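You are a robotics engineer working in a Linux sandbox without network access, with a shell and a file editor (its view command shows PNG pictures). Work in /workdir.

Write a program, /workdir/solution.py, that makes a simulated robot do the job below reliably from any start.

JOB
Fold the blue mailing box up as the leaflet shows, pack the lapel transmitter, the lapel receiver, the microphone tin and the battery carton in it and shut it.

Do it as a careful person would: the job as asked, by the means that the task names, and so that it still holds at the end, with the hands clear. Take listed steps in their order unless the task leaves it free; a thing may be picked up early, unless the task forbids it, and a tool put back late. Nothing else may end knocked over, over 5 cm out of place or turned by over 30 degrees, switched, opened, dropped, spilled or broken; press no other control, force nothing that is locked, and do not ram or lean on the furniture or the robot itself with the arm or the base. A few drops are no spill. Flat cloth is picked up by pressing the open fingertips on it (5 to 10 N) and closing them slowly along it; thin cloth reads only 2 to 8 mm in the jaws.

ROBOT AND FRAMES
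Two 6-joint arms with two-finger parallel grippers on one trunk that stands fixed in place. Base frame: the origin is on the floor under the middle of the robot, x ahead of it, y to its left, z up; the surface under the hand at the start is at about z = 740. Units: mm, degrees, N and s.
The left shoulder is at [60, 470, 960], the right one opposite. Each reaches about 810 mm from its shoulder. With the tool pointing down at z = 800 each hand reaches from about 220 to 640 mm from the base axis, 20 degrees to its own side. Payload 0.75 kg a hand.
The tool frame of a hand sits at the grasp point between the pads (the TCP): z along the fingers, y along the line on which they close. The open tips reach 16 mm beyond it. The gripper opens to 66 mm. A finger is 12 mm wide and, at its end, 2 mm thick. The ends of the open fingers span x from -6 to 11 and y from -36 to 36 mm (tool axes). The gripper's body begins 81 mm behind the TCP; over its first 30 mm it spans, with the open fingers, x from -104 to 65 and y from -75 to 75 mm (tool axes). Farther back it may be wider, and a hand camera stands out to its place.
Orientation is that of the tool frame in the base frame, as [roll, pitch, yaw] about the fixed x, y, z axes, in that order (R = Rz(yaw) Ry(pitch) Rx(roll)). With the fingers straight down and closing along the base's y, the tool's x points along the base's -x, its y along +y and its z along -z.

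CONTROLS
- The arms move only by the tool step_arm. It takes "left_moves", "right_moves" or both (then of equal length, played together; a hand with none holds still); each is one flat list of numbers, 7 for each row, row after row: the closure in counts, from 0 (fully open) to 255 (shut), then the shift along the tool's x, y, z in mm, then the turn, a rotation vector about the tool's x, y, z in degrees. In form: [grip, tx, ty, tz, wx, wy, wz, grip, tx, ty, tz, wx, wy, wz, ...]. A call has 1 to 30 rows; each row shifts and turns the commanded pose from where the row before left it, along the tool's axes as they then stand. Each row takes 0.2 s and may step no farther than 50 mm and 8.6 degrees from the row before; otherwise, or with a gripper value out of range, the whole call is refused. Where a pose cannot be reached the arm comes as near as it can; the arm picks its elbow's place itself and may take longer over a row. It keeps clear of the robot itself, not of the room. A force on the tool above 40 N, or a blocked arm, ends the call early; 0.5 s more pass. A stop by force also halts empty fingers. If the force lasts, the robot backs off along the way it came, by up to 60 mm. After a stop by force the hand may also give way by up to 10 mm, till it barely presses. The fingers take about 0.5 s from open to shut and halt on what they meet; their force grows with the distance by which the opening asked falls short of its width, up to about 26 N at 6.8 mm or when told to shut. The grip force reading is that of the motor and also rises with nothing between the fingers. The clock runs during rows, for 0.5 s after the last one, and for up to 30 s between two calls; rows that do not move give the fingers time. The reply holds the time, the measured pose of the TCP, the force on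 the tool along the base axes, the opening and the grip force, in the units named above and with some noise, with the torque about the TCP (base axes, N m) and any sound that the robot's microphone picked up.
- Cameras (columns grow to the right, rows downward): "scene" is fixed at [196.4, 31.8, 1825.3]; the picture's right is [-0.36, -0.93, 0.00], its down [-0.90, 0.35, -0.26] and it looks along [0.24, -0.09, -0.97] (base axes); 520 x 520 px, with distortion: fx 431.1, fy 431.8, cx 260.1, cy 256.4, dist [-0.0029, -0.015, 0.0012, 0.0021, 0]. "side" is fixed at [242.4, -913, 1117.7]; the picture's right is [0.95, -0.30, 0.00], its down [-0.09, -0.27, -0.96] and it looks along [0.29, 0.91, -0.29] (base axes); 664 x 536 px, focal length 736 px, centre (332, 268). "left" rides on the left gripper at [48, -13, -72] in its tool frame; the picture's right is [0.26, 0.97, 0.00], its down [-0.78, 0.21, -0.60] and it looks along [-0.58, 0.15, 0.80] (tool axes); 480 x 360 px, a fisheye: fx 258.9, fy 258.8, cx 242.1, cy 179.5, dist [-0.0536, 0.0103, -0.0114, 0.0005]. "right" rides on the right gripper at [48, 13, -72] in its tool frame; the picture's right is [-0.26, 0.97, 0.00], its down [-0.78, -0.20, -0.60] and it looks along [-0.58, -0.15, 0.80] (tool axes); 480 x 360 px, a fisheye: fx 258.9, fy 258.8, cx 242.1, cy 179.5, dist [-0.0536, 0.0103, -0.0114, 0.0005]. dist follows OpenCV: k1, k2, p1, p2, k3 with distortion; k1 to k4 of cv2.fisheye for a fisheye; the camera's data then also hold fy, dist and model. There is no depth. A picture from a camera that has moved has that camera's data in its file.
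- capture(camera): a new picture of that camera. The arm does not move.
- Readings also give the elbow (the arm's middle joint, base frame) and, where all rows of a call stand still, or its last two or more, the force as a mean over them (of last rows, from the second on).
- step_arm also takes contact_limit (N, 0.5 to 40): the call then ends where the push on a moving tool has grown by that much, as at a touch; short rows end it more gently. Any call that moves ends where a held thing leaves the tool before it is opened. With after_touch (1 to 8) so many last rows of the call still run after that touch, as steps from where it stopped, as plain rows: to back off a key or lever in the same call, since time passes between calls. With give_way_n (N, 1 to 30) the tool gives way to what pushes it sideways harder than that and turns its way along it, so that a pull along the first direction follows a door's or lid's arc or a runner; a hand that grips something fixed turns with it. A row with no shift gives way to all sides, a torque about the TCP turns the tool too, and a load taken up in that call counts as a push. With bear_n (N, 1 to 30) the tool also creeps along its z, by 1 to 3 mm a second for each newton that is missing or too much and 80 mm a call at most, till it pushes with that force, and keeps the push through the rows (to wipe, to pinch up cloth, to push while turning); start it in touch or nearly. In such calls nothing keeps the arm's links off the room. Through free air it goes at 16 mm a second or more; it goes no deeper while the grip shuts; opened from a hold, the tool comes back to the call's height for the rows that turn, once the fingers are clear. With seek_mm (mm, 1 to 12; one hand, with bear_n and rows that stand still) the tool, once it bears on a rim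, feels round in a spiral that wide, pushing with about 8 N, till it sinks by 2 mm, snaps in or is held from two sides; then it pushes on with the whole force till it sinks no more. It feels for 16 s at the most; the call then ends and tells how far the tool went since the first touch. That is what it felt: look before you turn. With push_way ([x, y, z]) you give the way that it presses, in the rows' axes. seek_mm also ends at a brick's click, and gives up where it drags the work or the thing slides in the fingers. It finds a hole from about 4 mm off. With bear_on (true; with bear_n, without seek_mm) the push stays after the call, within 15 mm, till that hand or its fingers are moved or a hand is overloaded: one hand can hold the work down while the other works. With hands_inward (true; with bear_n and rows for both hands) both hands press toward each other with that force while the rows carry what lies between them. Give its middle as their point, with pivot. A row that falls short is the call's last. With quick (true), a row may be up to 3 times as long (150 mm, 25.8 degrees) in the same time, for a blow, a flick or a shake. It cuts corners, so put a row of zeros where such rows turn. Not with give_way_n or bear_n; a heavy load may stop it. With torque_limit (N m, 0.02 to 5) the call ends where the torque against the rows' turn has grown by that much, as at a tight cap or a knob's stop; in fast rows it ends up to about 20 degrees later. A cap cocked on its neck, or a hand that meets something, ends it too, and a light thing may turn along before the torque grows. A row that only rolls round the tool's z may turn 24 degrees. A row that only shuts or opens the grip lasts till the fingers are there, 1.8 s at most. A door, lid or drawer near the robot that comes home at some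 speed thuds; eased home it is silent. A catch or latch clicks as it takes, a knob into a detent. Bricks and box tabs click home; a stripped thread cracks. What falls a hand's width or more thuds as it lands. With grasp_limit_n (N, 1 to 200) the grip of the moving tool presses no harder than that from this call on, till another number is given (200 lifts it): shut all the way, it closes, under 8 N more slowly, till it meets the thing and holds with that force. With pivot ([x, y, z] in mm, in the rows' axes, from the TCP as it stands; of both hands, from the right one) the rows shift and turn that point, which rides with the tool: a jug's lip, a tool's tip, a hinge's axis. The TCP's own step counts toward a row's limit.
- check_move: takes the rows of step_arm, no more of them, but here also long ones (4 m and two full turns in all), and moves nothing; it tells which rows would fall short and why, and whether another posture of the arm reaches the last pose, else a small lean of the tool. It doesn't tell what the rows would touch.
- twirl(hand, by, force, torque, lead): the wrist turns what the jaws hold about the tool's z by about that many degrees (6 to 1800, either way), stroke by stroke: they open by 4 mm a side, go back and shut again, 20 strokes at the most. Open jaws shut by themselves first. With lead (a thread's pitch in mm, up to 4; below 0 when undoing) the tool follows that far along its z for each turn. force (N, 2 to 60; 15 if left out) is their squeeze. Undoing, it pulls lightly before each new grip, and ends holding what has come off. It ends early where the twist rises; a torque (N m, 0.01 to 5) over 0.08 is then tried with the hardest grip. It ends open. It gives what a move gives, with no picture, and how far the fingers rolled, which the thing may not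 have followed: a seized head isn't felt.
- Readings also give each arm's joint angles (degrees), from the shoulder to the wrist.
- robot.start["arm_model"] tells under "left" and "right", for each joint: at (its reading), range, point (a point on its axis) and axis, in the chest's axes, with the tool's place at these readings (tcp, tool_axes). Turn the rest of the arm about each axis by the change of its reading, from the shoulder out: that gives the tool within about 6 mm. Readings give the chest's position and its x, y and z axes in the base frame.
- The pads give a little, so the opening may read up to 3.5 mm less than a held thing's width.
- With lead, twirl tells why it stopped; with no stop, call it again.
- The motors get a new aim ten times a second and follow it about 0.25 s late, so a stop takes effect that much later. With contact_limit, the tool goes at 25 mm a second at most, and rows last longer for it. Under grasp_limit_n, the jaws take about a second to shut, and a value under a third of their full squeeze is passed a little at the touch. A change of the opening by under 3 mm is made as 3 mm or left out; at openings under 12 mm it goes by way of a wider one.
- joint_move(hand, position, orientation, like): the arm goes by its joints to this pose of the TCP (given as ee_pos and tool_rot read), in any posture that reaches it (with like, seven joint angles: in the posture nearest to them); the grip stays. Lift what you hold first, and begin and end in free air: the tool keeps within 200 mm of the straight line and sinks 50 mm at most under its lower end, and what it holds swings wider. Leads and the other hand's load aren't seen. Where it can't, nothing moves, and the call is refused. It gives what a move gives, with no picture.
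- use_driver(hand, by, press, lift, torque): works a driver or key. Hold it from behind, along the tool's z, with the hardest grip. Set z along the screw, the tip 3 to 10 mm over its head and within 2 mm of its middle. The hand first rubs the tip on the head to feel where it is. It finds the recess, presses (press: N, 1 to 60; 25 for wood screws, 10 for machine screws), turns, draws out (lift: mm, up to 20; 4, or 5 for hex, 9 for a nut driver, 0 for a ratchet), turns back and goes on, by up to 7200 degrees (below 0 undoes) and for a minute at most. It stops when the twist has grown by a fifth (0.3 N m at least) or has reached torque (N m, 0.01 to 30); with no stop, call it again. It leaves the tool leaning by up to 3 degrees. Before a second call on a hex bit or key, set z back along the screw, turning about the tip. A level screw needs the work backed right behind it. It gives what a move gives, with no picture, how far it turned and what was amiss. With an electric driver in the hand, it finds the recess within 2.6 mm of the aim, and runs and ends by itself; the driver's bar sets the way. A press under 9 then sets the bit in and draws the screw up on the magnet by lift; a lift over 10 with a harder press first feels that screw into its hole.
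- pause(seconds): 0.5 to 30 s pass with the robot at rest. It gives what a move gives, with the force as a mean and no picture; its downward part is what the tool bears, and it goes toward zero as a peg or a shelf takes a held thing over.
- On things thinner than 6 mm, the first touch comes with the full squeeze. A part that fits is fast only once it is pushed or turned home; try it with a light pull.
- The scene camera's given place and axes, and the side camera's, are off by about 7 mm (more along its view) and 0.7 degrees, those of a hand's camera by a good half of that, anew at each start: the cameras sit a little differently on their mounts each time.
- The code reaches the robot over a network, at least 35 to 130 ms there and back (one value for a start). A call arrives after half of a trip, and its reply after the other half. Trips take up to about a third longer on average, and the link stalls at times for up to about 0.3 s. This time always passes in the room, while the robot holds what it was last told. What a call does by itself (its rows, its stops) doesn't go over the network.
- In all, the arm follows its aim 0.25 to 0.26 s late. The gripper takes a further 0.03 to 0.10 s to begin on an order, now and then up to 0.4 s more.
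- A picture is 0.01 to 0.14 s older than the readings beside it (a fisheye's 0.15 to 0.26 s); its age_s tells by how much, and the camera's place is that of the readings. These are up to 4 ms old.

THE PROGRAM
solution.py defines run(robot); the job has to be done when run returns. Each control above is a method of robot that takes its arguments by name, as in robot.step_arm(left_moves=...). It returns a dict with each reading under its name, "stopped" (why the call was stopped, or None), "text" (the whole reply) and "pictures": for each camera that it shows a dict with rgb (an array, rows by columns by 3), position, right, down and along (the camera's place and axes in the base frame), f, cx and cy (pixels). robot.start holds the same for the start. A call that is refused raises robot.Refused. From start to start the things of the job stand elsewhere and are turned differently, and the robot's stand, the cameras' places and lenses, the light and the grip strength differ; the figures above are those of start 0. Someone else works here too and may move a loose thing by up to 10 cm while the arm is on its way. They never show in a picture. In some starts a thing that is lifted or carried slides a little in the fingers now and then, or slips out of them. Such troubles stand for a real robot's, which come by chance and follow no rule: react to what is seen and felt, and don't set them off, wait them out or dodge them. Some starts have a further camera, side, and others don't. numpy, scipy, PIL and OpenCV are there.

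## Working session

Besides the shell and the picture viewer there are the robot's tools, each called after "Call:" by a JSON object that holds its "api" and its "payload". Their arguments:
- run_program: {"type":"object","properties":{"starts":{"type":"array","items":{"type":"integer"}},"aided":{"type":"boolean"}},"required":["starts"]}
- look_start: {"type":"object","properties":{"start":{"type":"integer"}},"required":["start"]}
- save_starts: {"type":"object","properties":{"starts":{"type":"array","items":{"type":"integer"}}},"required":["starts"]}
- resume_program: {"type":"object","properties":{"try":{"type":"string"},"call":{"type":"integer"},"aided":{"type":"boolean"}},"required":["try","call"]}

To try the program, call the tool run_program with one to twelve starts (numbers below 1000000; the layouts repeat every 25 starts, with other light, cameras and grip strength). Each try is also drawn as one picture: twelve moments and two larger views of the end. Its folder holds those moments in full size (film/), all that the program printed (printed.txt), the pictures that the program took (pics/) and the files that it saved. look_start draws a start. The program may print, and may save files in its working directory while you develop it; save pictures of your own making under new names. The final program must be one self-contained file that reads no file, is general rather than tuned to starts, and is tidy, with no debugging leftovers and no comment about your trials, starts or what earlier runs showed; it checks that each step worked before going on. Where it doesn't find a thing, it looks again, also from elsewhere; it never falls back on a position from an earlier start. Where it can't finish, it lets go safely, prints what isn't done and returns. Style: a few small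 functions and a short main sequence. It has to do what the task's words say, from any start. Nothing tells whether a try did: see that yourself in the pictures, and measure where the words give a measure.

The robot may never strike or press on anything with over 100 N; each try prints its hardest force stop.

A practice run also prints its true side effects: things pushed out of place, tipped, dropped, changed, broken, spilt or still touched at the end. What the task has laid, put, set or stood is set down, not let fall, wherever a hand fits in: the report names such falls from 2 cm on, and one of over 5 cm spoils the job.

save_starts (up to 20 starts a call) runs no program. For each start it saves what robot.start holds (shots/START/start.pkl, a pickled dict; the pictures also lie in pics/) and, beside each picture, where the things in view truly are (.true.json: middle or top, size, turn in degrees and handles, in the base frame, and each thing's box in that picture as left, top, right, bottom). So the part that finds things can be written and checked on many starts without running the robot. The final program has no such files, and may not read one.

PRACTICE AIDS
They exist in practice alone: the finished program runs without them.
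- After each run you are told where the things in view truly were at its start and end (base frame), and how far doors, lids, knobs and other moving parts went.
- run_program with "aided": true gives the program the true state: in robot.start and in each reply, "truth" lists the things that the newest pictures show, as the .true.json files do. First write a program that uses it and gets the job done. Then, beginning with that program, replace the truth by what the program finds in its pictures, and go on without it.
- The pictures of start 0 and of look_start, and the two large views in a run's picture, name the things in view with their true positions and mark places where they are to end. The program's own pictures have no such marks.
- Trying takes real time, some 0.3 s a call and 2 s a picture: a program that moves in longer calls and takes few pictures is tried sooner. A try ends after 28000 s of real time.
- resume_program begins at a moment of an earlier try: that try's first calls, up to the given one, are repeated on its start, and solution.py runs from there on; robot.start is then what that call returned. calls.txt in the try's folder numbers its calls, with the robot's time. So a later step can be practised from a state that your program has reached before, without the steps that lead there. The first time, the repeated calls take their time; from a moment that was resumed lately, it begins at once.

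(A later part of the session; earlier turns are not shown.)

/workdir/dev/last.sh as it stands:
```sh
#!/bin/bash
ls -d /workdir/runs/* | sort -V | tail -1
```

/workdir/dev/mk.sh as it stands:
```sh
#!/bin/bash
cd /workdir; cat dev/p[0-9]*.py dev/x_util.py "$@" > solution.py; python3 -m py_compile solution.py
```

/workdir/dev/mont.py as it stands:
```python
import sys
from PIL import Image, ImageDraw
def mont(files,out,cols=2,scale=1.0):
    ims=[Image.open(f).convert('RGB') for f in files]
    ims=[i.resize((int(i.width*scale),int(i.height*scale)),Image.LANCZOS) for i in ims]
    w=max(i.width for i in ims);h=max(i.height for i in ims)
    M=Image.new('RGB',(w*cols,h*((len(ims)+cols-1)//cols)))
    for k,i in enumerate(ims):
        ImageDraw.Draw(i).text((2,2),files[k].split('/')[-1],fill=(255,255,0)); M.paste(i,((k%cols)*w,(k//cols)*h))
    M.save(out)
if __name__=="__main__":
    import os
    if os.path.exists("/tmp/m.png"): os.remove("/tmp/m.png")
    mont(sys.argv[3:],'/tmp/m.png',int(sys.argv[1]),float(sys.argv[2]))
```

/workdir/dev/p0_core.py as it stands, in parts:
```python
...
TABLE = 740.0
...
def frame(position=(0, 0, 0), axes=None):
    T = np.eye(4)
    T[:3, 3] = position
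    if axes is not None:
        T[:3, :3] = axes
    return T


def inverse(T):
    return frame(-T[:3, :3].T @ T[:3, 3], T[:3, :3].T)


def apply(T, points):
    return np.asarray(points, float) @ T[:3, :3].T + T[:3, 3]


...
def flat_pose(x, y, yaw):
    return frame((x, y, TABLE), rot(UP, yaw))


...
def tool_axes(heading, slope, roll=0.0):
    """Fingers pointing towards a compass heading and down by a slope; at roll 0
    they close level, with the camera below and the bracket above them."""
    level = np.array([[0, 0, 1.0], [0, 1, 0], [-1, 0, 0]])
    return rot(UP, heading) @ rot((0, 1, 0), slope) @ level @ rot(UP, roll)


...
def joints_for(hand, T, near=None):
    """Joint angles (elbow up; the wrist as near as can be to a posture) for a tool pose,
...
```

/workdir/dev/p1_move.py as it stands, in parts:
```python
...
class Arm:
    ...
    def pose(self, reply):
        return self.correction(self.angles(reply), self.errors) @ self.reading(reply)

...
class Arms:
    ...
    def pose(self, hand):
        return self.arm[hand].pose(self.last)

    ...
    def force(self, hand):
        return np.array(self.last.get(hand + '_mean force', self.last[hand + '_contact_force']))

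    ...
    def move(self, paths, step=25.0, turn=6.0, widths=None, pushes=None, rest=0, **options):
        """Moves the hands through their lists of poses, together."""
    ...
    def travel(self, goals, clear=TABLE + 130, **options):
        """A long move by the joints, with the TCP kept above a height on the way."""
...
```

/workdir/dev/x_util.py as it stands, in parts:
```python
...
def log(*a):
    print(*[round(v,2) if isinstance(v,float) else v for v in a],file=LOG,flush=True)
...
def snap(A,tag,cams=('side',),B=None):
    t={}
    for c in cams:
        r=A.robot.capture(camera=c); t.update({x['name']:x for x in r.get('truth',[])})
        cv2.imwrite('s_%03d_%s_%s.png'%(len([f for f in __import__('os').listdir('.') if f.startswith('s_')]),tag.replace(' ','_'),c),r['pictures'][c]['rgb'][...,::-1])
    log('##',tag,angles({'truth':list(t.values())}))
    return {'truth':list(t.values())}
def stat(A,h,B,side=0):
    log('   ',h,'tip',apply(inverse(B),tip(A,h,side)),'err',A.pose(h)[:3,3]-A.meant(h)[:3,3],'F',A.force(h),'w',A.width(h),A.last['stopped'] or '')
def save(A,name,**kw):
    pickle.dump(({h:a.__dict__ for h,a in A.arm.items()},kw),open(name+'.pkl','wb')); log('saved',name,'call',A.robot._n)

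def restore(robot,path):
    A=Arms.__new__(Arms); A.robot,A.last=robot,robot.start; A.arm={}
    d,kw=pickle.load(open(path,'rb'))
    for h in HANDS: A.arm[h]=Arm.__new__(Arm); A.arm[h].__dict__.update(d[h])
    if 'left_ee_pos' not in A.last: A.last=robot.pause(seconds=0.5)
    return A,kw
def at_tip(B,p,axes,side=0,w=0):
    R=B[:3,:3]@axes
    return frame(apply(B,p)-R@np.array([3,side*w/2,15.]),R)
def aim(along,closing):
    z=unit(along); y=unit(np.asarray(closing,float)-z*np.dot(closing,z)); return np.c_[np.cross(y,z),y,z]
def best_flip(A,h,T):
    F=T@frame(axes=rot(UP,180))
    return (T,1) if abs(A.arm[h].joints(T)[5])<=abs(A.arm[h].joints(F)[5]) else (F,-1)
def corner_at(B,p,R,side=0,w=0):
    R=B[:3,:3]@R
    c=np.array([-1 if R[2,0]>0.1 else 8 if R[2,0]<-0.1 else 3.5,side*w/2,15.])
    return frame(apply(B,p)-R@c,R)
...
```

Call:
{"api": "resume_program", "payload": {"try": "011_start10", "call": 27, "aided": true}}

```text
start 10: the program ran to its end; ended at 128 s after 42 calls; force stops 0; side effects: none; picture: runs/016_start10/film.png
truly, at the start (base frame, mm): blue mailing box middle [388.0, -31.0, 741.0], turned 1.0 degrees; lapel transmitter middle [514.0, -312.0, 750.0], turned -90.0 degrees; blue mailing box inside top [388.0, -30.0, 743.0], turned 1.0 degrees; lapel receiver middle [383.0, -343.0, 750.0], turned -22.0 degrees; microphone tin middle [565.0, 422.0, 749.0], turned -160.0 degrees; battery carton middle [548.0, 304.0, 748.0], turned 34.0 degrees; blue mailing box front wall middle [389.0, -140.0, 741.0], turned to -0.0 degrees (shut 90.0, open 0.0); blue mailing box left lid wing middle [268.0, 182.0, 741.0], turned to 0.0 degrees (shut 90.0, open 0.0); blue mailing box lid middle [385.0, 180.0, 741.0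], turned to 0.0 degrees (shut 90.0, open 0.0); blue mailing box back wall middle [387.0, 77.0, 741.0], turned to -0.0 degrees (shut 90.0, open 0.0); blue mailing box wall top middle [390.0, -170.0, 741.0], turned to -0.0 degrees (shut 90.0, open 0.0); blue mailing box left back ear middle [259.0, 74.0, 741.0], turned to 0.0 degrees (shut 90.0, open 0.0); blue mailing box left front ear middle [261.0, -141.0, 741.0], turned to -0.0 degrees (shut 90.0, open 0.0); blue mailing box inner wall middle [390.0, -199.0, 741.0], turned to -0.0 degrees (shut 90.0, open 0.0); blue mailing box left side middle [260.0, -33.0, 741.0], turned to 0.0 degrees (shut 90.0, open 0.0); blue mailing box lid flap middle [384.0, 278.0, 741.0], turned to 0.0 degrees (shut 90.0, open 0.0)
truly, at the end (base frame, mm): blue mailing box middle [368.0, -35.0, 742.0], turned -3.0 degrees; lapel transmitter middle [514.0, -312.0, 750.0], turned -90.0 degrees; blue mailing box inside top [368.0, -33.0, 743.0], turned -3.0 degrees; lapel receiver middle [383.0, -343.0, 750.0], turned -22.0 degrees; microphone tin middle [565.0, 422.0, 749.0], turned -160.0 degrees; battery carton middle [548.0, 304.0, 748.0], turned 34.0 degrees; blue mailing box right side middle [496.0, -41.0, 742.0], turned to 0.5 degrees (shut 90.0, open 0.0); blue mailing box right front ear middle [491.0, -148.0, 742.0], turned to 0.7 degrees (shut 90.0, open 0.0); blue mailing box front wall middle [363.0, -143.0, 742.0], turned to 0.0 degrees (shut 90.0, open 0.0); blue mailing box right back ear middle [501.0, 67.0, 742.0], turned to 0.1 degrees (shut 90.0, open 0.0); blue mailing box wall top middle [362.0, -173.0, 742.0], turned to 0.3 degrees (shut 90.0, open 0.0); blue mailing box inner wall middle [361.0, -203.0, 742.0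], turned to -0.0 degrees (shut 90.0, open 0.0); blue mailing box back wall middle [373.0, 73.0, 742.0], turned to -0.0 degrees (shut 90.0, open 0.0); blue mailing box left side middle [240.0, -30.0, 741.0], turned to -0.0 degrees (shut 90.0, open 0.0); blue mailing box right lid wing middle [495.0, 174.0, 742.0], turned to 0.1 degrees (shut 90.0, open 0.0); blue mailing box left front ear middle [236.0, -137.0, 742.0], turned to 0.6 degrees (shut 90.0, open 0.0)
truly, parts that move: blue mailing box front wall turns from 90 (shut) to 0 (open) degrees: -0 at the start, -0 to 0.7 on the way, 0 at the end; blue mailing box left lid wing turns from 90 (shut) to 0 (open) degrees: 0 at the start, 0 to 0 on the way, 0 at the end; blue mailing box lid turns from 90 (shut) to 0 (open) degrees: 0 at the start, 0 to 0 on the way, 0 at the end; blue mailing box back wall turns from 90 (shut) to 0 (open) degrees: -0 at the start, -1 to 0.2 on the way, -0 at the end; blue mailing box wall top turns from 90 (shut) to 0 (open) degrees: -0 at the start, -0 to 0.3 on the way, 0.3 at the end; blue mailing box left back ear turns from 90 (shut) to 0 (open) degrees: 0 at the start, 0 to 0 on the way, 0 at the end; blue mailing box left front ear turns from 90 (shut) to 0 (open) degrees: -0 at the start, -0 to 0.7 on the way, 0.6 at the end; blue mailing box inner wall turns from 90 (shut) to 0 (open) degrees: -0 at the start, -0 to -0 on the way, -0 at the end
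```

```bash
cd /workdir; cat $(dev/last.sh)/log.txt | cut -c1-300
```

```text
## begin box [388.0, -31.0, 741.0] yaw 1.0 tilt 0 
(array([30. , 60. , 60.2, 48.1, 51.4, 91.7]), np.float64(54.4100598403312))
    B [157.7 -29.5   9.2] A [ 99.9 -29.8  12.2] F [1.7 0.2 3.2] w 57.9 0.1
    B [154.5 -29.1   5.5] A [ 96.7 -29.6   8.6] F [5.2 2.8 0.1] w 57.9 0.2
    B [154.  -30.3   1.5] A [ 96.8 -31.2   4. ] F [-3.9 -4.5 21.7] w 57.3 0.2
    B [153.9 -30.4   1.8] A [103.  -30.4   4. ] F [ 2.8  0.4 18.9] w 50.9 6.1
    B [138.5 -29.8  14.2] A [103.8 -30.    4. ] F [-0.1 -2.4 17.6] w 36.2 0.0
## top box [389.0, -31.0, 742.0] yaw 1.0 tilt 0 
    B [158.6 -33.5  22.4] A [ 97.4 -32.4   4. ] F [ 1.7 -0.2 14.9] w 64.0 0.1
## open box [383.0, -32.0, 742.0] yaw 0.0 tilt 0 
## free box [377.0, -32.0, 742.0] yaw -1.0 tilt 0 
## begin box [377.0, -32.0, 742.0] yaw -1.0 tilt 0 
(array([30.3, 56.4, 67.7, 50.8, 47.3, 89.4]), np.float64(71.92581075237183))
    B [157.9 -29.    8.2] A [100.1 -29.2  11.3] F [-0.7 -1.   3. ] w 57.9 0.0
    B [154.  -29.1   3.5] A [ 96.2 -29.3   6.7] F [2.9 1.3 1.9] w 57.9 0.0
    B [154.1 -29.3   1.4] A [ 96.8 -30.2   4. ] F [ 0.2 -2.3 21.5] w 57.3 0.1
    B [153.9 -29.6   1.5] A [100.1 -30.1   3.7] F [-0.2 -1.4 20. ] w 53.9 6.7
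    B [129.4 -28.1  17.9] A [103.2 -28.6   3.7] F [-4.7 -3.  18.3] w 29.8 0.0
## top box [379.0, -32.0, 742.0] yaw -1.0 tilt 0 
    B [155.5 -31.5  36.1] A [ 99.6 -30.3   5. ] F [ 0.2 -1.4 17.9] w 64.0 0.0
## open box [376.0, -32.0, 742.0] yaw -2.0 tilt 0 
## free box [376.0, -32.0, 741.0] yaw -2.0 tilt 0 
## begin box [376.0, -32.0, 741.0] yaw -2.0 tilt 0 
(array([30.3, 55.6, 69.5, 51.6, 46.1, 89.1]), np.float64(76.57764800068594))
    B [157.3 -29.    9.4] A [ 99.5 -29.3  12.6] F [ 0.3 -0.2  3.3] w 57.9 0.0
    B [155.  -28.7   4.6] A [ 97.2 -29.    7.7] F [2.2 0.6 2.8] w 57.9 0.1
    B [154.1 -29.7   1.7] A [ 96.9 -30.4   4.3] F [-7.2 -6.5 25.7] w 57.3 0.0
    B [154.2 -29.6   1.5] A [100.5 -30.    3.7] F [-1.  -2.3 23.9] w 53.8 5.9
    B [114.2 -28.3  16.2] A [101.8 -28.9   4.3] F [ 4.5  3.8 23.2] w 17.1 5.8
## top box [377.0, -31.0, 742.0] yaw -2.0 tilt 1 back_wall=-1 front_wall=0 L_front_ear=0 R_front_ear=0
    B [144.7 -30.2  47.6] A [101.1 -29.1   3.4] F [ 4.6  2.2 22.3] w 62.1 0.0
## open box [376.0, -32.0, 741.0] yaw -2.0 tilt 0 L_front_ear=0 R_front_ear=0
## free box [368.0, -35.0, 742.0] yaw -3.0 tilt 0 L_front_ear=0 R_front_ear=0
```

```bash
cd /workdir; cat > dev/e6.py <<'E'
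def run(robot):
    A,_=restore(robot,'/workdir/runs/011_start10/held.pkl'); B=flat_pose(388,-31,0.8)
    A.move({'right':at_tip(B,(0,-40,3),tool_axes(60,60,0))@frame((0,0,-20))},pushes={'right':(0,0,0)},rest=1)
    A.move({'right':at_tip(B,(0,-40,3),tool_axes(60,60,0))},pushes={'right':(0,0,-16)},rest=2)
    sc=tool_axes(-90,70,-90); side=1
    P=lambda y,z:at_tip(B,(0,y,z),sc,side,66)
    A.travel({'left':P(345,40)},clear=TABLE+60)
    A.move({'left':P(341,5)},step=8,rest=2)
    A.move({'left':P(341,1.0)},step=2,rest=2); stat(A,'left',B,side)
    A.move({'left':P(334,1.0)},step=3,rest=2); stat(A,'left',B,side)
    A.move({},pushes={'left':(0,-5,0)},rest=2); stat(A,'left',B,side); save(A,'edge')
    for t in (3,6,10,15,20,30,40):
        c,s=np.cos(np.radians(t)),np.sin(np.radians(t))
        A.move({'left':P(81.5+251*c,1+251*s)},pushes={'left':(0,-3*c,-3*s)},step=8,rest=2); stat(A,'left',B,side)
        snap(A,'t%d'%t,('scene','side'))
    A.move({'left':P(340,200)},pushes={'left':(0,0,0)},step=10,rest=2)
    snap(A,'free',('scene','side'))
    robot.pause(seconds=10); snap(A,'wait',('scene',))
E
dev/mk.sh dev/e6.py
```

```text
(no output)
```

Call:
{"api": "resume_program", "payload": {"try": "011_start10", "call": 32, "aided": true}}

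```text
start 10: the program ran to its end; ended at 116 s after 33 calls; force stops 0; side effects: lapel box is still touched; picture: runs/017_start10/film.png
truly, at the start (base frame, mm): blue mailing box middle [388.0, -31.0, 741.0], turned 1.0 degrees; lapel transmitter middle [514.0, -312.0, 750.0], turned -90.0 degrees; blue mailing box inside top [388.0, -30.0, 743.0], turned 1.0 degrees; lapel receiver middle [383.0, -343.0, 750.0], turned -22.0 degrees; microphone tin middle [565.0, 422.0, 749.0], turned -160.0 degrees; battery carton middle [548.0, 304.0, 748.0], turned 34.0 degrees; blue mailing box front wall middle [389.0, -140.0, 741.0], turned to -0.0 degrees (shut 90.0, open 0.0); blue mailing box left lid wing middle [268.0, 182.0, 741.0], turned to 0.0 degrees (shut 90.0, open 0.0); blue mailing box lid middle [385.0, 180.0, 741.0], turned to 0.0 degrees (shut 90.0, open 0.0); blue mailing box back wall middle [387.0, 77.0, 741.0], turned to -0.0 degrees (shut 90.0, open 0.0); blue mailing box wall top middle [390.0, -170.0, 741.0], turned to -0.0 degrees (shut 90.0, open 0.0); blue mailing box left back ear middle [259.0, 74.0, 741.0], turned to 0.0 degrees (shut 90.0, open 0.0); blue mailing box left front ear middle [261.0, -141.0, 741.0], turned to -0.0 degrees (shut 90.0, open 0.0); blue mailing box inner wall middle [390.0, -199.0, 741.0], turned to -0.0 degrees (shut 90.0, open 0.0); blue mailing box left side middle [260.0, -33.0, 741.0], turned to 0.0 degrees (shut 90.0, open 0.0); blue mailing box lid flap middle [384.0, 278.0, 741.0], turned to 0.0 degrees (shut 90.0, open 0.0)
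truly, at the end (base frame, mm): blue mailing box middle [390.0, -65.0, 741.0], turned 1.0 degrees; lapel transmitter middle [514.0, -312.0, 750.0], turned -90.0 degrees; blue mailing box inside top [390.0, -64.0, 743.0], turned 1.0 degrees; lapel receiver middle [383.0, -343.0, 750.0], turned -22.0 degrees; microphone tin middle [565.0, 422.0, 749.0], turned -160.0 degrees; battery carton middle [548.0, 304.0, 748.0], turned 34.0 degrees; blue mailing box front wall middle [392.0, -174.0, 742.0], turned to 0.1 degrees (shut 90.0, open 0.0); blue mailing box back wall middle [389.0, 43.0, 741.0], turned to 0.0 degrees (shut 90.0, open 0.0); blue mailing box left side middle [262.0, -67.0, 742.0], turned to 0.3 degrees (shut 90.0, open 0.0); blue mailing box wall top middle [392.0, -204.0, 742.0], turned to -0.1 degrees (shut 90.0, open 0.0); blue mailing box right side middle [519.0, -64.0, 742.0], turned to 0.7 degrees (shut 90.0, open 0.0); blue mailing box inner wall middle [392.0, -233.0, 742.0], turned to -0.1 degrees (shut 90.0, open 0.0); blue mailing box left front ear middle [264.0, -174.0, 742.0], turned to 0.3 degrees (shut 90.0, open 0.0); blue mailing box right front ear middle [520.0, -171.0, 742.0], turned to 0.3 degrees (shut 90.0, open 0.0); blue mailing box left back ear middle [261.0, 41.0, 742.0], turned to 0.4 degrees (shut 90.0, open 0.0); blue mailing box right back ear middle [517.0, 44.0, 742.0], turned to 0.5 degrees (shut 90.0, open 0.0)
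truly, parts that move: blue mailing box front wall turns from 90 (shut) to 0 (open) degrees: -0 at the start, -0 to 0.2 on the way, 0.1 at the end; blue mailing box left lid wing turns from 90 (shut) to 0 (open) degrees: 0 at the start, 0 to 0 on the way, 0 at the end; blue mailing box lid turns from 90 (shut) to 0 (open) degrees: 0 at the start, -0.1 to 0 on the way, -0 at the end; blue mailing box back wall turns from 90 (shut) to 0 (open) degrees: -0 at the start, -0 to 0.1 on the way, 0 at the end; blue mailing box wall top turns from 90 (shut) to 0 (open) degrees: -0 at the start, -0.1 to -0 on the way, -0.1 at the end; blue mailing box left back ear turns from 90 (shut) to 0 (open) degrees: 0 at the start, 0 to 0.4 on the way, 0.4 at the end; blue mailing box left front ear turns from 90 (shut) to 0 (open) degrees: -0 at the start, -0 to 0.3 on the way, 0.3 at the end; blue mailing box inner wall turns from 90 (shut) to 0 (open) degrees: -0 at the start, -0.1 to -0 on the way, -0.1 at the end
```

```bash
cd /workdir; cat $(dev/last.sh)/log.txt | cut -c1-300
```

```text
    left tip [  3.3 340.6   2.1] err [ 2.8 -0.3  1.2] F [-1.   0.4  3.2] w 65.9 
    left tip [  0.4 334.8   0.8] err [ 0.4  0.9 -0.2] F [-5.   2.8  2.3] w 65.9 
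    left tip [ -1.2 328.9   1.6] err [-1.1 -4.9  0.7] F [-2.2  1.5 -1.1] w 65.9 
saved edge call 8
    left tip [  0.1 328.1  16. ] err [-0.5 -3.9  2.1] F [ 0.7 -0.1 -5.1] w 65.9 
## t3 box [390.0, -66.0, 741.0] yaw 1.0 tilt 0 R_side=0
    left tip [  0.3 328.   28.8] err [ 0.  -3.1  1.5] F [-0.2  0.9 -5. ] w 65.9 
## t6 box [390.0, -66.0, 741.0] yaw 1.0 tilt 0 R_side=0
    left tip [ -0.4 326.1  45.8] err [-0.7 -2.5  1.3] F [-0.2  1.1 -4.9] w 65.9 
## t10 box [390.0, -66.0, 741.0] yaw 1.0 tilt 0 R_side=0
    left tip [ -0.9 321.4  66. ] err [-1.1 -2.4  0.1] F [-0.   1.  -5.2] w 65.9 
## t15 box [390.0, -66.0, 741.0] yaw 1.0 tilt 0 R_side=0
    left tip [ -1.  314.7  87.1] err [-1.3 -2.5  0.4] F [ 0.   0.8 -4.8] w 65.9 
## t20 box [390.0, -66.0, 741.0] yaw 1.0 tilt 0 R_side=0
    left tip [ -2.7 296.9 126.7] err [-3.  -2.   0.2] F [ 0.4  0.5 -5. ] w 65.9 
## t30 box [390.0, -66.0, 741.0] yaw 1.0 tilt 0 R_side=0
    left tip [ -3.3 272.5 160.2] err [-3.4 -1.2 -2.1] F [ 1.   0.6 -4.5] w 65.9 
## t40 box [390.0, -66.0, 741.0] yaw 1.0 tilt 0 R_side=0
## free box [390.0, -66.0, 741.0] yaw 1.0 tilt 0 R_side=0
## wait box [390.0, -65.0, 741.0] yaw 1.0 tilt 0 R_side=0
```

```bash
cd /workdir; python3 - <<'E'
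s=open('dev/e6.py').read().split('\n')
s[2]="    A.move({},pushes={'right':(0,0,-16)},rest=2)"
del s[3]
open('dev/e6.py','w').write('\n'.join(s))
E
dev/mk.sh dev/e6.py
```

```text
(no output)
```

Call:
{"api": "resume_program", "payload": {"try": "011_start10", "call": 32, "aided": true}}

```text
start 10: the program ran to its end; ended at 114 s after 32 calls; force stops 0; side effects: lapel box is still touched; picture: runs/018_start10/film.png
truly, at the start (base frame, mm): blue mailing box middle [388.0, -31.0, 741.0], turned 1.0 degrees; lapel transmitter middle [514.0, -312.0, 750.0], turned -90.0 degrees; blue mailing box inside top [388.0, -30.0, 743.0], turned 1.0 degrees; lapel receiver middle [383.0, -343.0, 750.0], turned -22.0 degrees; microphone tin middle [565.0, 422.0, 749.0], turned -160.0 degrees; battery carton middle [548.0, 304.0, 748.0], turned 34.0 degrees; blue mailing box front wall middle [389.0, -140.0, 741.0], turned to -0.0 degrees (shut 90.0, open 0.0); blue mailing box left lid wing middle [268.0, 182.0, 741.0], turned to 0.0 degrees (shut 90.0, open 0.0); blue mailing box lid middle [385.0, 180.0, 741.0], turned to 0.0 degrees (shut 90.0, open 0.0); blue mailing box back wall middle [387.0, 77.0, 741.0], turned to -0.0 degrees (shut 90.0, open 0.0); blue mailing box wall top middle [390.0, -170.0, 741.0], turned to -0.0 degrees (shut 90.0, open 0.0); blue mailing box left back ear middle [259.0, 74.0, 741.0], turned to 0.0 degrees (shut 90.0, open 0.0); blue mailing box left front ear middle [261.0, -141.0, 741.0], turned to -0.0 degrees (shut 90.0, open 0.0); blue mailing box inner wall middle [390.0, -199.0, 741.0], turned to -0.0 degrees (shut 90.0, open 0.0); blue mailing box left side middle [260.0, -33.0, 741.0], turned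 to 0.0 degrees (shut 90.0, open 0.0); blue mailing box lid flap middle [384.0, 278.0, 741.0], turned to 0.0 degrees (shut 90.0, open 0.0)
truly, at the end (base frame, mm): blue mailing box middle [388.0, -31.0, 741.0], turned 1.0 degrees; lapel transmitter middle [514.0, -312.0, 750.0], turned -90.0 degrees; blue mailing box inside top [388.0, -29.0, 743.0], turned 1.0 degrees; lapel receiver middle [383.0, -343.0, 750.0], turned -22.0 degrees; microphone tin middle [565.0, 422.0, 749.0], turned -160.0 degrees; battery carton middle [548.0, 304.0, 748.0], turned 34.0 degrees; blue mailing box back wall middle [387.0, 78.0, 741.0], turned to 0.1 degrees (shut 90.0, open 0.0); blue mailing box left side middle [260.0, -32.0, 742.0], turned to 0.1 degrees (shut 90.0, open 0.0); blue mailing box right side middle [517.0, -29.0, 742.0], turned to 0.1 degrees (shut 90.0, open 0.0); blue mailing box left back ear middle [259.0, 75.0, 742.0], turned to 0.1 degrees (shut 90.0, open 0.0); blue mailing box front wall middle [390.0, -139.0, 741.0], turned to -0.0 degrees (shut 90.0, open 0.0); blue mailing box right back ear middle [515.0, 78.0, 742.0], turned to 0.1 degrees (shut 90.0, open 0.0); blue mailing box wall top middle [390.0, -169.0, 742.0], turned to -0.0 degrees (shut 90.0, open 0.0); blue mailing box lid middle [386.0, 181.0, 742.0], turned to -0.1 degrees (shut 90.0, open 0.0); blue mailing box left front ear middle [262.0, -140.0, 742.0], turned to -0.0 degrees (shut 90.0, open 0.0); blue mailing box right front ear middle [518.0, -137.0, 742.0], turned to -0.0 degrees (shut 90.0, open 0.0)
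truly, parts that move: blue mailing box front wall turns from 90 (shut) to 0 (open) degrees: -0 at the start, -0 to -0 on the way, -0 at the end; blue mailing box left lid wing turns from 90 (shut) to 0 (open) degrees: 0 at the start, 0 to 0 on the way, 0 at the end; blue mailing box lid turns from 90 (shut) to 0 (open) degrees: 0 at the start, -0.1 to 1.9 on the way, -0.1 at the end; blue mailing box back wall turns from 90 (shut) to 0 (open) degrees: -0 at the start, -0 to 1.7 on the way, 0.1 at the end; blue mailing box wall top turns from 90 (shut) to 0 (open) degrees: -0 at the start, -0 to -0 on the way, -0 at the end; blue mailing box left back ear turns from 90 (shut) to 0 (open) degrees: 0 at the start, 0 to 0.1 on the way, 0.1 at the end; blue mailing box left front ear turns from 90 (shut) to 0 (open) degrees: -0 at the start, -0 to -0 on the way, -0 at the end; blue mailing box inner wall turns from 90 (shut) to 0 (open) degrees: -0 at the start, -0 to -0 on the way, -0 at the end
```

```bash
cd /workdir; cat $(dev/last.sh)/log.txt | cut -c1-300
```

```text
    left tip [  1.  341.2   1.6] err [0.8 0.2 0.5] F [-3.2  1.6  3.6] w 65.9 
    left tip [  1.7 334.7   0.7] err [ 1.5  0.8 -0.3] F [-4.8  2.5  2.7] w 65.9 
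    left tip [  1.4 333.7   1.6] err [ 1.5 -0.2  0.7] F [-4.2  6.1 -0.4] w 65.9 
saved edge call 7
    left tip [  1.5 333.6  14.4] err [1.3 1.5 0.3] F [ 0.   3.1 -5.7] w 65.9 
## t3 box [388.0, -31.0, 741.0] yaw 1.0 tilt 0 back_wall=1 lid=1
    left tip [  0.7 327.3  29.2] err [ 0.  -3.7  2.1] F [ 2.7  0.2 -4.6] w 65.9 
## t6 box [388.0, -31.0, 741.0] yaw 1.0 tilt 0 
    left tip [ -0.2 325.3  46.1] err [-0.4 -3.3  1.6] F [-0.1  0.9 -4.9] w 65.9 
## t10 box [388.0, -31.0, 741.0] yaw 1.0 tilt 0 
    left tip [ -0.6 322.1  66.9] err [-0.9 -1.7  1.1] F [ 0.   1.1 -4.8] w 65.9 
## t15 box [388.0, -31.0, 741.0] yaw 1.0 tilt 0 
    left tip [ -1.3 314.8  86.7] err [-1.6 -2.6 -0.2] F [-0.1  0.9 -5.2] w 65.9 
## t20 box [388.0, -31.0, 741.0] yaw 1.0 tilt 0 
    left tip [ -1.7 296.8 125.7] err [-2.  -2.  -0.8] F [ 0.4  0.6 -4.8] w 65.9 
## t30 box [388.0, -31.0, 741.0] yaw 1.0 tilt 0 
    left tip [ -3.3 272.2 160.9] err [-3.6 -1.7 -1.5] F [ 0.9  0.  -4.7] w 65.9 
## t40 box [388.0, -31.0, 741.0] yaw 1.0 tilt 0 
## free box [388.0, -31.0, 741.0] yaw 1.0 tilt 0 
## wait box [388.0, -31.0, 741.0] yaw 1.0 tilt 0 
```

```bash
cd /workdir; cat > dev/e6.py <<'E'
def run(robot):
    A,_=restore(robot,'/workdir/runs/011_start10/held.pkl'); B=flat_pose(388,-31,0.8)
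    A.move({},pushes={'right':(0,0,-16)},rest=2)
    side=1
    P=lambda y,z,s=80:at_tip(B,(0,y,z),tool_axes(-90,s,-90),side,66)
    A.travel({'left':P(345,40)},clear=TABLE+60)
    A.move({'left':P(339,5)},step=8,rest=2)
    A.move({'left':P(339,0)},pushes={'left':(0,0,-2)},step=2,rest=2); stat(A,'left',B,side)
    A.move({'left':P(333.5,0)},pushes={'left':(0,-7,-2)},step=3,rest=2); stat(A,'left',B,side); save(A,'edge')
    arc=lambda t,s,r=252:P(81.5+r*np.cos(np.radians(t)),r*np.sin(np.radians(t)),s)
    A.move({'left':arc(2,75)},pushes={'left':(0,-7,0)},step=4,rest=1); stat(A,'left',B,side); snap(A,'a',('scene',))
    A.move({'left':arc(5,55)},step=4,turn=4,rest=1); stat(A,'left',B,side); snap(A,'b',('scene','side'))
    A.move({'left':arc(8,35)},step=4,turn=4,rest=1); stat(A,'left',B,side); snap(A,'c',('scene','side','left'))
    A.move({'left':arc(8,35,232)},pushes={'left':(0,0,0)},step=4,turn=4,rest=1); stat(A,'left',B,side); snap(A,'d',('scene','side','left'))
    save(A,'under')
E
dev/mk.sh dev/e6.py
```

```text
(no output)
```

Call:
{"api": "resume_program", "payload": {"try": "011_start10", "call": 32, "aided": true}}

```text
start 10: the program ran to its end; ended at 94 s after 18 calls; force stops 0; side effects: lapel box is still touched; picture: runs/019_start10/film.png
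truly, at the start (base frame, mm): blue mailing box middle [388.0, -31.0, 741.0], turned 1.0 degrees; lapel transmitter middle [514.0, -312.0, 750.0], turned -90.0 degrees; blue mailing box inside top [388.0, -30.0, 743.0], turned 1.0 degrees; lapel receiver middle [383.0, -343.0, 750.0], turned -22.0 degrees; microphone tin middle [565.0, 422.0, 749.0], turned -160.0 degrees; battery carton middle [548.0, 304.0, 748.0], turned 34.0 degrees; blue mailing box front wall middle [389.0, -140.0, 741.0], turned to -0.0 degrees (shut 90.0, open 0.0); blue mailing box left lid wing middle [268.0, 182.0, 741.0], turned to 0.0 degrees (shut 90.0, open 0.0); blue mailing box lid middle [385.0, 180.0, 741.0], turned to 0.0 degrees (shut 90.0, open 0.0); blue mailing box back wall middle [387.0, 77.0, 741.0], turned to -0.0 degrees (shut 90.0, open 0.0); blue mailing box wall top middle [390.0, -170.0, 741.0], turned to -0.0 degrees (shut 90.0, open 0.0); blue mailing box left back ear middle [259.0, 74.0, 741.0], turned to 0.0 degrees (shut 90.0, open 0.0); blue mailing box left front ear middle [261.0, -141.0, 741.0], turned to -0.0 degrees (shut 90.0, open 0.0); blue mailing box inner wall middle [390.0, -199.0, 741.0], turned to -0.0 degrees (shut 90.0, open 0.0); blue mailing box left side middle [260.0, -33.0, 741.0], turned to 0.0 degrees (shut 90.0, open 0.0); blue mailing box lid flap middle [384.0, 278.0, 741.0], turned to 0.0 degrees (shut 90.0, open 0.0)
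truly, at the end (base frame, mm): blue mailing box middle [388.0, -31.0, 741.0], turned 1.0 degrees; lapel transmitter middle [514.0, -312.0, 750.0], turned -90.0 degrees; blue mailing box inside top [388.0, -29.0, 743.0], turned 1.0 degrees; lapel receiver middle [383.0, -343.0, 750.0], turned -22.0 degrees; microphone tin middle [565.0, 422.0, 749.0], turned -160.0 degrees; battery carton middle [548.0, 304.0, 748.0], turned 34.0 degrees; blue mailing box lid flap middle [384.0, 279.0, 742.0], turned to -0.0 degrees (shut 90.0, open 0.0); blue mailing box back wall middle [387.0, 77.0, 741.0], turned to 0.1 degrees (shut 90.0, open 0.0); blue mailing box lid middle [386.0, 180.0, 742.0], turned to -0.1 degrees (shut 90.0, open 0.0); blue mailing box left side middle [260.0, -32.0, 742.0], turned to 0.1 degrees (shut 90.0, open 0.0); blue mailing box right side middle [517.0, -29.0, 742.0], turned to 0.1 degrees (shut 90.0, open 0.0); blue mailing box left back ear middle [259.0, 75.0, 742.0], turned to 0.1 degrees (shut 90.0, open 0.0); blue mailing box front wall middle [390.0, -139.0, 742.0], turned to -0.0 degrees (shut 90.0, open 0.0); blue mailing box right back ear middle [515.0, 78.0, 742.0], turned to 0.1 degrees (shut 90.0, open 0.0); blue mailing box right lid wing middle [503.0, 185.0, 742.0], turned to -0.0 degrees (shut 90.0, open 0.0); blue mailing box left lid wing middle [268.0, 182.0, 742.0], turned to 0.0 degrees (shut 90.0, open 0.0)
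truly, parts that move: blue mailing box front wall turns from 90 (shut) to 0 (open) degrees: -0 at the start, -0 to -0 on the way, -0 at the end; blue mailing box left lid wing turns from 90 (shut) to 0 (open) degrees: 0 at the start, 0 to 0 on the way, 0 at the end; blue mailing box lid turns from 90 (shut) to 0 (open) degrees: 0 at the start, -0.1 to 3.6 on the way, -0.1 at the end; blue mailing box back wall turns from 90 (shut) to 0 (open) degrees: -0 at the start, -0 to 2.8 on the way, 0.1 at the end; blue mailing box wall top turns from 90 (shut) to 0 (open) degrees: -0 at the start, -0 to -0 on the way, -0 at the end; blue mailing box left back ear turns from 90 (shut) to 0 (open) degrees: 0 at the start, 0 to 0.1 on the way, 0.1 at the end; blue mailing box left front ear turns from 90 (shut) to 0 (open) degrees: -0 at the start, -0 to -0 on the way, -0 at the end; blue mailing box inner wall turns from 90 (shut) to 0 (open) degrees: -0 at the start, -0 to -0 on the way, -0 at the end
```

```bash
cd /workdir; R=$(dev/last.sh); cat $R/log.txt | cut -c1-300; python3 dev/mont.py 3 0.8 $R/s_*side.png $R/s_*left.png
```

```text
    left tip [  2.2 338.9   0.6] err [ 1.8 -0.1  0.6] F [1.2 0.3 2.9] w 65.9 
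    left tip [  0.5 333.9   0.1] err [0.5 0.5 0.1] F [-3.7  7.2  6.1] w 65.9 
saved edge call 6
    left tip [  0.6 333.7   9.8] err [0.3 0.3 1. ] F [ 5.5  0.1 -5.6] w 65.9 
## a box [388.0, -31.0, 741.0] yaw 1.0 tilt 0 back_wall=1 lid=1
    left tip [  0.8 333.2  24.6] err [0.5 0.7 2.6] F [2.4 3.9 2.3] w 65.9 
## b box [388.0, -31.0, 741.0] yaw 1.0 tilt 0 back_wall=2 lid=3
    left tip [ -5.1 324.9  36.2] err [-5.  -5.9  1.1] F [-0.2 -0.5  3.1] w 65.9 
## c box [388.0, -31.0, 741.0] yaw 1.0 tilt 0 
    left tip [  1.  311.6  32.2] err [ 0.9  0.4 -0.2] F [-4.7  1.3  3.6] w 65.9 
## d box [388.0, -31.0, 741.0] yaw 1.0 tilt 0 
saved under call 19
```

View /tmp/m.png

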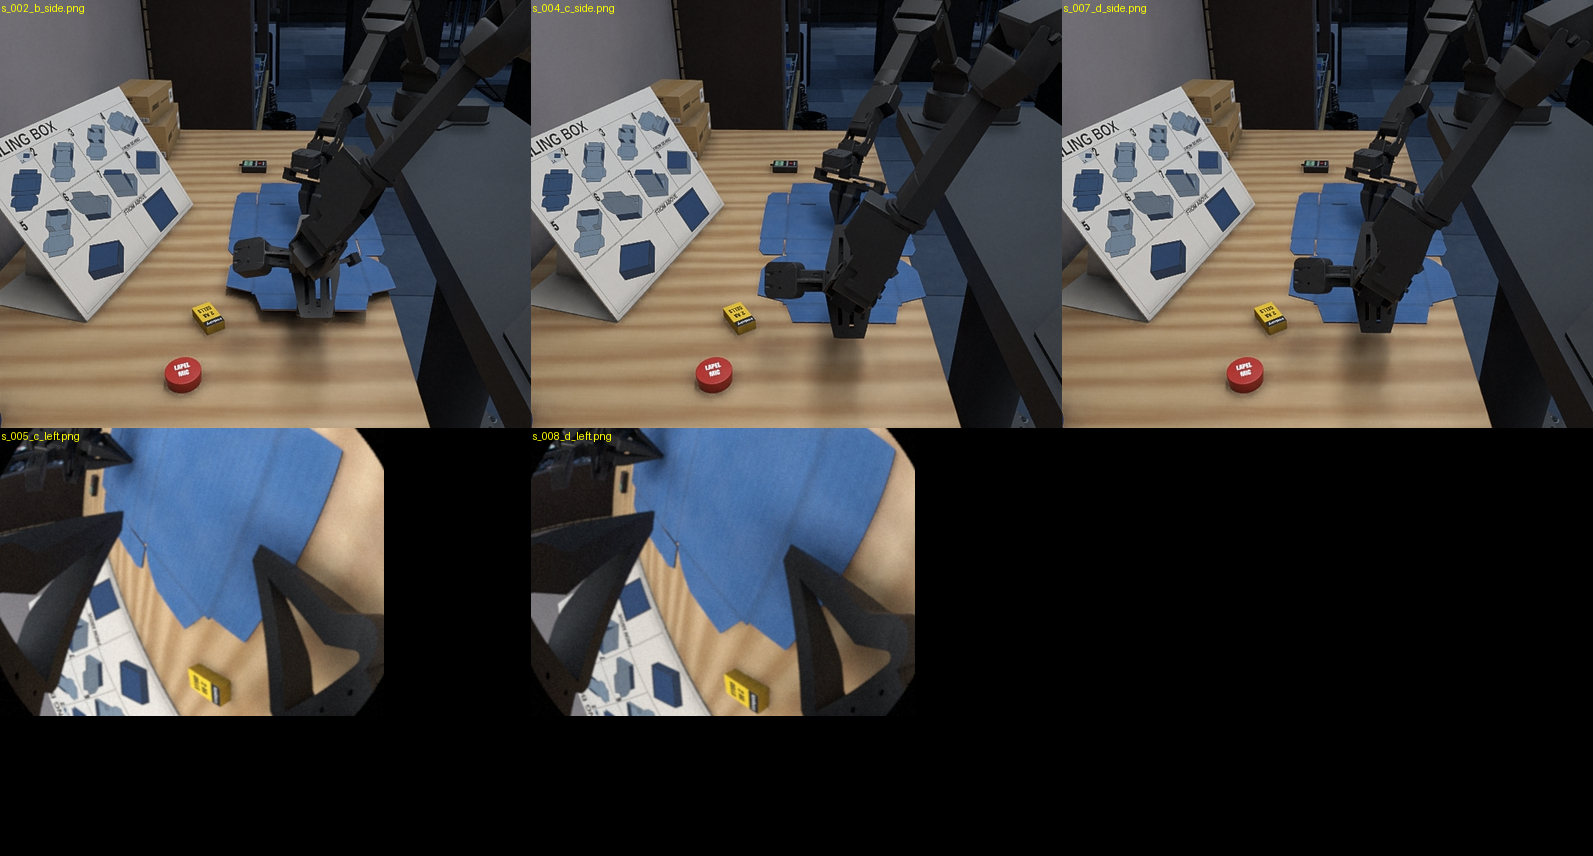

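```bash
cd /workdir; cat > dev/e6.py <<'E'
def run(robot):
    A,_=restore(robot,'/workdir/runs/011_start10/cal.pkl'); B=flat_pose(388,-31,0.8)
    hold=tool_axes(-65,50,0); H=24; N=13
    A.travel({'left':at_tip(B,(-10,20,60),hold)},widths={'left':0})
    A.move({'left':at_tip(B,(-10,20,5),hold)},step=8,rest=2)
    A.move({'left':at_tip(B,(-10,20,3),hold)},pushes={'left':(0,0,-H)},rest=2); stat(A,'left',B)
    a,b=np.radians(12),np.radians(22)
    n=np.array([-np.cos(a),0,np.sin(a)]); z=np.cos(b)*np.array([-np.sin(a),0,-np.cos(a)])+np.sin(b)*np.array([0,1,0])
    R=aim(z,n); side=-1
    T,f=best_flip(A,'right',corner_at(B,(160,-40,1),R,side,66))
    if f<0: R=aim(z,-n); side=1
    P=lambda x,z:corner_at(B,(x,-60,z),R,side,66)
    log(joints_for('right',P(165,1)),joints_for('right',P(80,30)),side)
    def st(): log('    tip',apply(inverse(B)@A.pose('right'),(-1 if R[2,0]>0 else 8,side*33,15)),'F',A.force('right'),'hold',A.force('left'))
    A.travel({'right':P(165,40)},clear=TABLE+90)
    A.move({'right':P(163,5)},step=8,rest=2); st()
    A.move({'right':P(162,0)},pushes={'right':(0,0,-3)},step=2,rest=2); st()
    A.move({'right':P(155,0)},pushes={'right':(-N,0,-3),'left':(N/2,0,-H)},step=2,rest=2); st(); save(A,'edge')
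    arc=lambda t,r:P(101.5+r*np.cos(np.radians(t)),r*np.sin(np.radians(t)))
    rad=lambda t,N,F:-N*np.array([np.cos(np.radians(t)),0,np.sin(np.radians(t))])+F*np.array([-np.sin(np.radians(t)),0,np.cos(np.radians(t))])
    for t in (7,15,25,35,45):
        A.move({'right':arc(t,53.5)},pushes={'right':rad(t,N*(1-t/90),2)},step=3,rest=0); st(); snap(A,'t%d'%t,('scene',))
    snap(A,'t45',('side','right'))
    A.move({'right':P(135,35)},pushes={'right':(0,0,0),'left':(0,0,-H)},step=2,rest=2); st(); save(A,'up')
    for x,zz in ((120,35),(103,35),(90,35),(80,30),(72,22)):
        A.move({'right':P(x,zz)},step=4,rest=2); st(); snap(A,'x%d'%x,('scene',))
        A.move({'right':P(x+35,zz-5)},step=6,rest=2); st(); snap(A,'back',('scene',))
    robot.pause(seconds=10); snap(A,'wait',('scene','side'))
    robot.pause(seconds=30); snap(A,'wait',('scene',))
E
dev/mk.sh dev/e6.py
```

```text
(no output)
```

Call:
{"api": "resume_program", "payload": {"try": "011_start10", "call": 27, "aided": true}}

```text
start 10: the program ran to its end; ended at 159 s after 45 calls; force stops 0; side effects: lapel box is still touched; picture: runs/020_start10/film.png
truly, at the start (base frame, mm): blue mailing box middle [388.0, -31.0, 741.0], turned 1.0 degrees; lapel transmitter middle [514.0, -312.0, 750.0], turned -90.0 degrees; blue mailing box inside top [388.0, -30.0, 743.0], turned 1.0 degrees; lapel receiver middle [383.0, -343.0, 750.0], turned -22.0 degrees; microphone tin middle [565.0, 422.0, 749.0], turned -160.0 degrees; battery carton middle [548.0, 304.0, 748.0], turned 34.0 degrees; blue mailing box front wall middle [389.0, -140.0, 741.0], turned to -0.0 degrees (shut 90.0, open 0.0); blue mailing box left lid wing middle [268.0, 182.0, 741.0], turned to 0.0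 degrees (shut 90.0, open 0.0); blue mailing box lid middle [385.0, 180.0, 741.0], turned to 0.0 degrees (shut 90.0, open 0.0); blue mailing box back wall middle [387.0, 77.0, 741.0], turned to -0.0 degrees (shut 90.0, open 0.0); blue mailing box wall top middle [390.0, -170.0, 741.0], turned to -0.0 degrees (shut 90.0, open 0.0); blue mailing box left back ear middle [259.0, 74.0, 741.0], turned to 0.0 degrees (shut 90.0, open 0.0); blue mailing box left front ear middle [261.0, -141.0, 741.0], turned to -0.0 degrees (shut 90.0, open 0.0); blue mailing box inner wall middle [390.0, -199.0, 741.0], turned to -0.0 degrees (shut 90.0, open 0.0); blue mailing box left side middle [260.0, -33.0, 741.0], turned to 0.0 degrees (shut 90.0, open 0.0); blue mailing box lid flap middle [384.0, 278.0, 741.0], turned to 0.0 degrees (shut 90.0, open 0.0)
truly, at the end (base frame, mm): blue mailing box middle [385.0, -34.0, 741.0], turned -2.0 degrees; lapel transmitter middle [514.0, -312.0, 750.0], turned -90.0 degrees; blue mailing box inside top [385.0, -33.0, 743.0], turned -2.0 degrees; lapel receiver middle [383.0, -343.0, 750.0], turned -22.0 degrees; microphone tin middle [565.0, 422.0, 749.0], turned -160.0 degrees; battery carton middle [548.0, 304.0, 748.0], turned 34.0 degrees; blue mailing box right front ear middle [510.0, -145.0, 742.0], turned to -0.0 degrees (shut 90.0, open 0.0); blue mailing box right side middle [513.0, -38.0, 742.0], turned to 0.1 degrees (shut 90.0, open 0.0); blue mailing box back wall middle [388.0, 74.0, 741.0], turned to 0.1 degrees (shut 90.0, open 0.0); blue mailing box front wall middle [382.0, -143.0, 742.0], turned to 0.1 degrees (shut 90.0, open 0.0); blue mailing box left side middle [257.0, -31.0, 742.0], turned to 0.1 degrees (shut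 90.0, open 0.0); blue mailing box wall top middle [381.0, -172.0, 742.0], turned to -0.0 degrees (shut 90.0, open 0.0); blue mailing box left back ear middle [260.0, 77.0, 742.0], turned to 0.1 degrees (shut 90.0, open 0.0); blue mailing box inner wall middle [380.0, -202.0, 742.0], turned to -0.0 degrees (shut 90.0, open 0.0); blue mailing box right back ear middle [516.0, 70.0, 742.0], turned to 0.1 degrees (shut 90.0, open 0.0); blue mailing box left front ear middle [254.0, -138.0, 742.0], turned to -0.0 degrees (shut 90.0, open 0.0)
truly, parts that move: blue mailing box front wall turns from 90 (shut) to 0 (open) degrees: -0 at the start, -0 to 0.1 on the way, 0.1 at the end; blue mailing box left lid wing turns from 90 (shut) to 0 (open) degrees: 0 at the start, 0 to 0 on the way, 0 at the end; blue mailing box lid turns from 90 (shut) to 0 (open) degrees: 0 at the start, 0 to 0 on the way, -0 at the end; blue mailing box back wall turns from 90 (shut) to 0 (open) degrees: -0 at the start, -0 to 0.1 on the way, 0.1 at the end; blue mailing box wall top turns from 90 (shut) to 0 (open) degrees: -0 at the start, -0 to -0 on the way, -0 at the end; blue mailing box left back ear turns from 90 (shut) to 0 (open) degrees: 0 at the start, 0 to 0.1 on the way, 0.1 at the end; blue mailing box left front ear turns from 90 (shut) to 0 (open) degrees: -0 at the start, -0 to -0 on the way, -0 at the end; blue mailing box inner wall turns from 90 (shut) to 0 (open) degrees: -0 at the start, -0 to -0 on the way, -0 at the end
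```

```bash
cd /workdir; R=$(dev/last.sh); cat $R/log.txt | cut -c1-300
```

```text
    left tip [-12.3  18.4   7. ] err [-2.3 -1.5  3.9] F [-2.6  3.8 31.9] w 0.0 
(array([ 31.4,  67.7,  36.3,  25.7,  75.9, -63.4]), np.float64(14.38396999216036)) (array([ 36.2,  46.6,  73. ,  28.8,  60. , -66.8]), np.float64(85.68704763149015)) -1
    tip [157.3 -56.7   3.2] F [-6.2 -3.9  3.3] hold [-2.6  4.8 34.8]
    tip [158.7 -56.2   1.2] F [8.2 4.  9.3] hold [-1.8  2.9 33.2]
    tip [154.2 -57.2   1.6] F [23.5  9.3  0.2] hold [-11.    6.2  30.5]
saved edge call 8
    tip [152.3 -59.8   5.9] F [20.7  7.2 -6.1] hold [-9.6  4.9 28.2]
## t7 box [387.0, -33.0, 741.0] yaw 0.0 tilt 0 R_side=4
    tip [151.4 -60.8   8.8] F [21.6  8.8 -4.6] hold [-9.8  3.8 28.1]
## t15 box [386.0, -33.0, 741.0] yaw 0.0 tilt 0 R_side=7
    tip [147.7 -64.9  13.8] F [23.   9.7 -6. ] hold [-9.4  2.1 28.1]
## t25 box [385.0, -34.0, 741.0] yaw -1.0 tilt 0 R_side=13
    tip [126.9 -54.7  15.6] F [14.4  9.1 -4.6] hold [-8.7  2.5 27.1]
## t35 box [385.0, -34.0, 741.0] yaw -2.0 tilt 0 
    tip [124.7 -56.2  24. ] F [14.1  9.5 -4.7] hold [-9.8  3.6 27.9]
## t45 box [385.0, -34.0, 741.0] yaw -2.0 tilt 0 
## t45 box [385.0, -34.0, 741.0] yaw -2.0 tilt 0 
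    tip [134.  -59.9  35.3] F [13.2  9.  -4. ] hold [-0.4  1.1 30.6]
saved up call 21
    tip [118.8 -59.9  35.1] F [12.8  8.4 -4.2] hold [-0.2  0.7 31.5]
## x120 box [385.0, -34.0, 741.0] yaw -2.0 tilt 0 
    tip [154.7 -60.1  31.4] F [-13.8  -8.6   1.9] hold [-0.4  0.1 31.2]
## back box [385.0, -34.0, 741.0] yaw -2.0 tilt 0 
    tip [102.  -59.5  35.5] F [11.7  7.7 -4.5] hold [-0.4  0.5 31.4]
## x103 box [385.0, -34.0, 741.0] yaw -2.0 tilt 0 
    tip [137.  -59.5  31.2] F [-12.6  -7.5   1.6] hold [-0.5  0.3 31.5]
## back box [385.0, -34.0, 741.0] yaw -2.0 tilt 0 
    tip [ 89.2 -60.3  36.1] F [10.9  7.3 -3.7] hold [-0.3  0.7 31.4]
## x90 box [385.0, -34.0, 741.0] yaw -2.0 tilt 0 
    tip [125.7 -61.1  30.2] F [-11.1  -7.1   2.1] hold [-0.9  0.5 31.4]
## back box [385.0, -34.0, 741.0] yaw -2.0 tilt 0 
    tip [ 78.5 -60.3  30.6] F [10.2  7.  -4.1] hold [-0.5  0.3 31.6]
## x80 box [385.0, -34.0, 741.0] yaw -2.0 tilt 0 
    tip [114.5 -61.8  26.4] F [-10.4  -6.8   2.2] hold [-0.5  0.5 31.3]
## back box [385.0, -34.0, 741.0] yaw -2.0 tilt 0 
    tip [ 70.2 -61.1  23.5] F [ 9.9  6.9 -4.6] hold [-0.4  0.7 31.3]
## x72 box [385.0, -34.0, 741.0] yaw -2.0 tilt 0 
    tip [107.2 -61.5  19.8] F [-10.   -6.8   2.2] hold [-0.8  0.7 31.3]
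## back box [385.0, -34.0, 741.0] yaw -2.0 tilt 0 
## wait box [385.0, -34.0, 741.0] yaw -2.0 tilt 0 
## wait box [385.0, -34.0, 741.0] yaw -2.0 tilt 0 
```

```bash
cd /workdir; cat > dev/e6.py <<'E'
def run(robot):
    A,_=restore(robot,'/workdir/runs/011_start10/held.pkl'); B=flat_pose(388,-31,0.8)
    A.move({},pushes={'right':(0,0,-22)},rest=2)
    side=1
    P=lambda y,z,s=80:at_tip(B,(0,y,z),tool_axes(-90,s,-90),side,66)
    A.travel({'left':P(345,40)},clear=TABLE+60)
    A.move({'left':P(339,5)},step=8,rest=2)
    A.move({'left':P(339,0)},pushes={'left':(0,0,-4)},step=2,rest=2); stat(A,'left',B,side)
    A.move({'left':P(333.5,0)},pushes={'left':(0,-11,-4)},step=3,rest=2); stat(A,'left',B,side); save(A,'edge')
    for t in (4,10,18,26,34,42,50):
        c,s=np.cos(np.radians(t)),np.sin(np.radians(t)); r=252-t*t/200
        A.move({'left':P(81.5+r*c,r*s)},pushes={'left':(0,-10*c,-10*s+1)},step=8,rest=0); stat(A,'left',B,side)
        snap(A,'t%d'%t,('scene','side'))
    save(A,'up')
    A.move({'left':P(330,260)},pushes={'left':(0,0,0)},step=10,rest=2)
    snap(A,'free',('scene','side'))
    robot.pause(seconds=10); snap(A,'wait',('scene',))
E
dev/mk.sh dev/e6.py
```

```text
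(no output)
```

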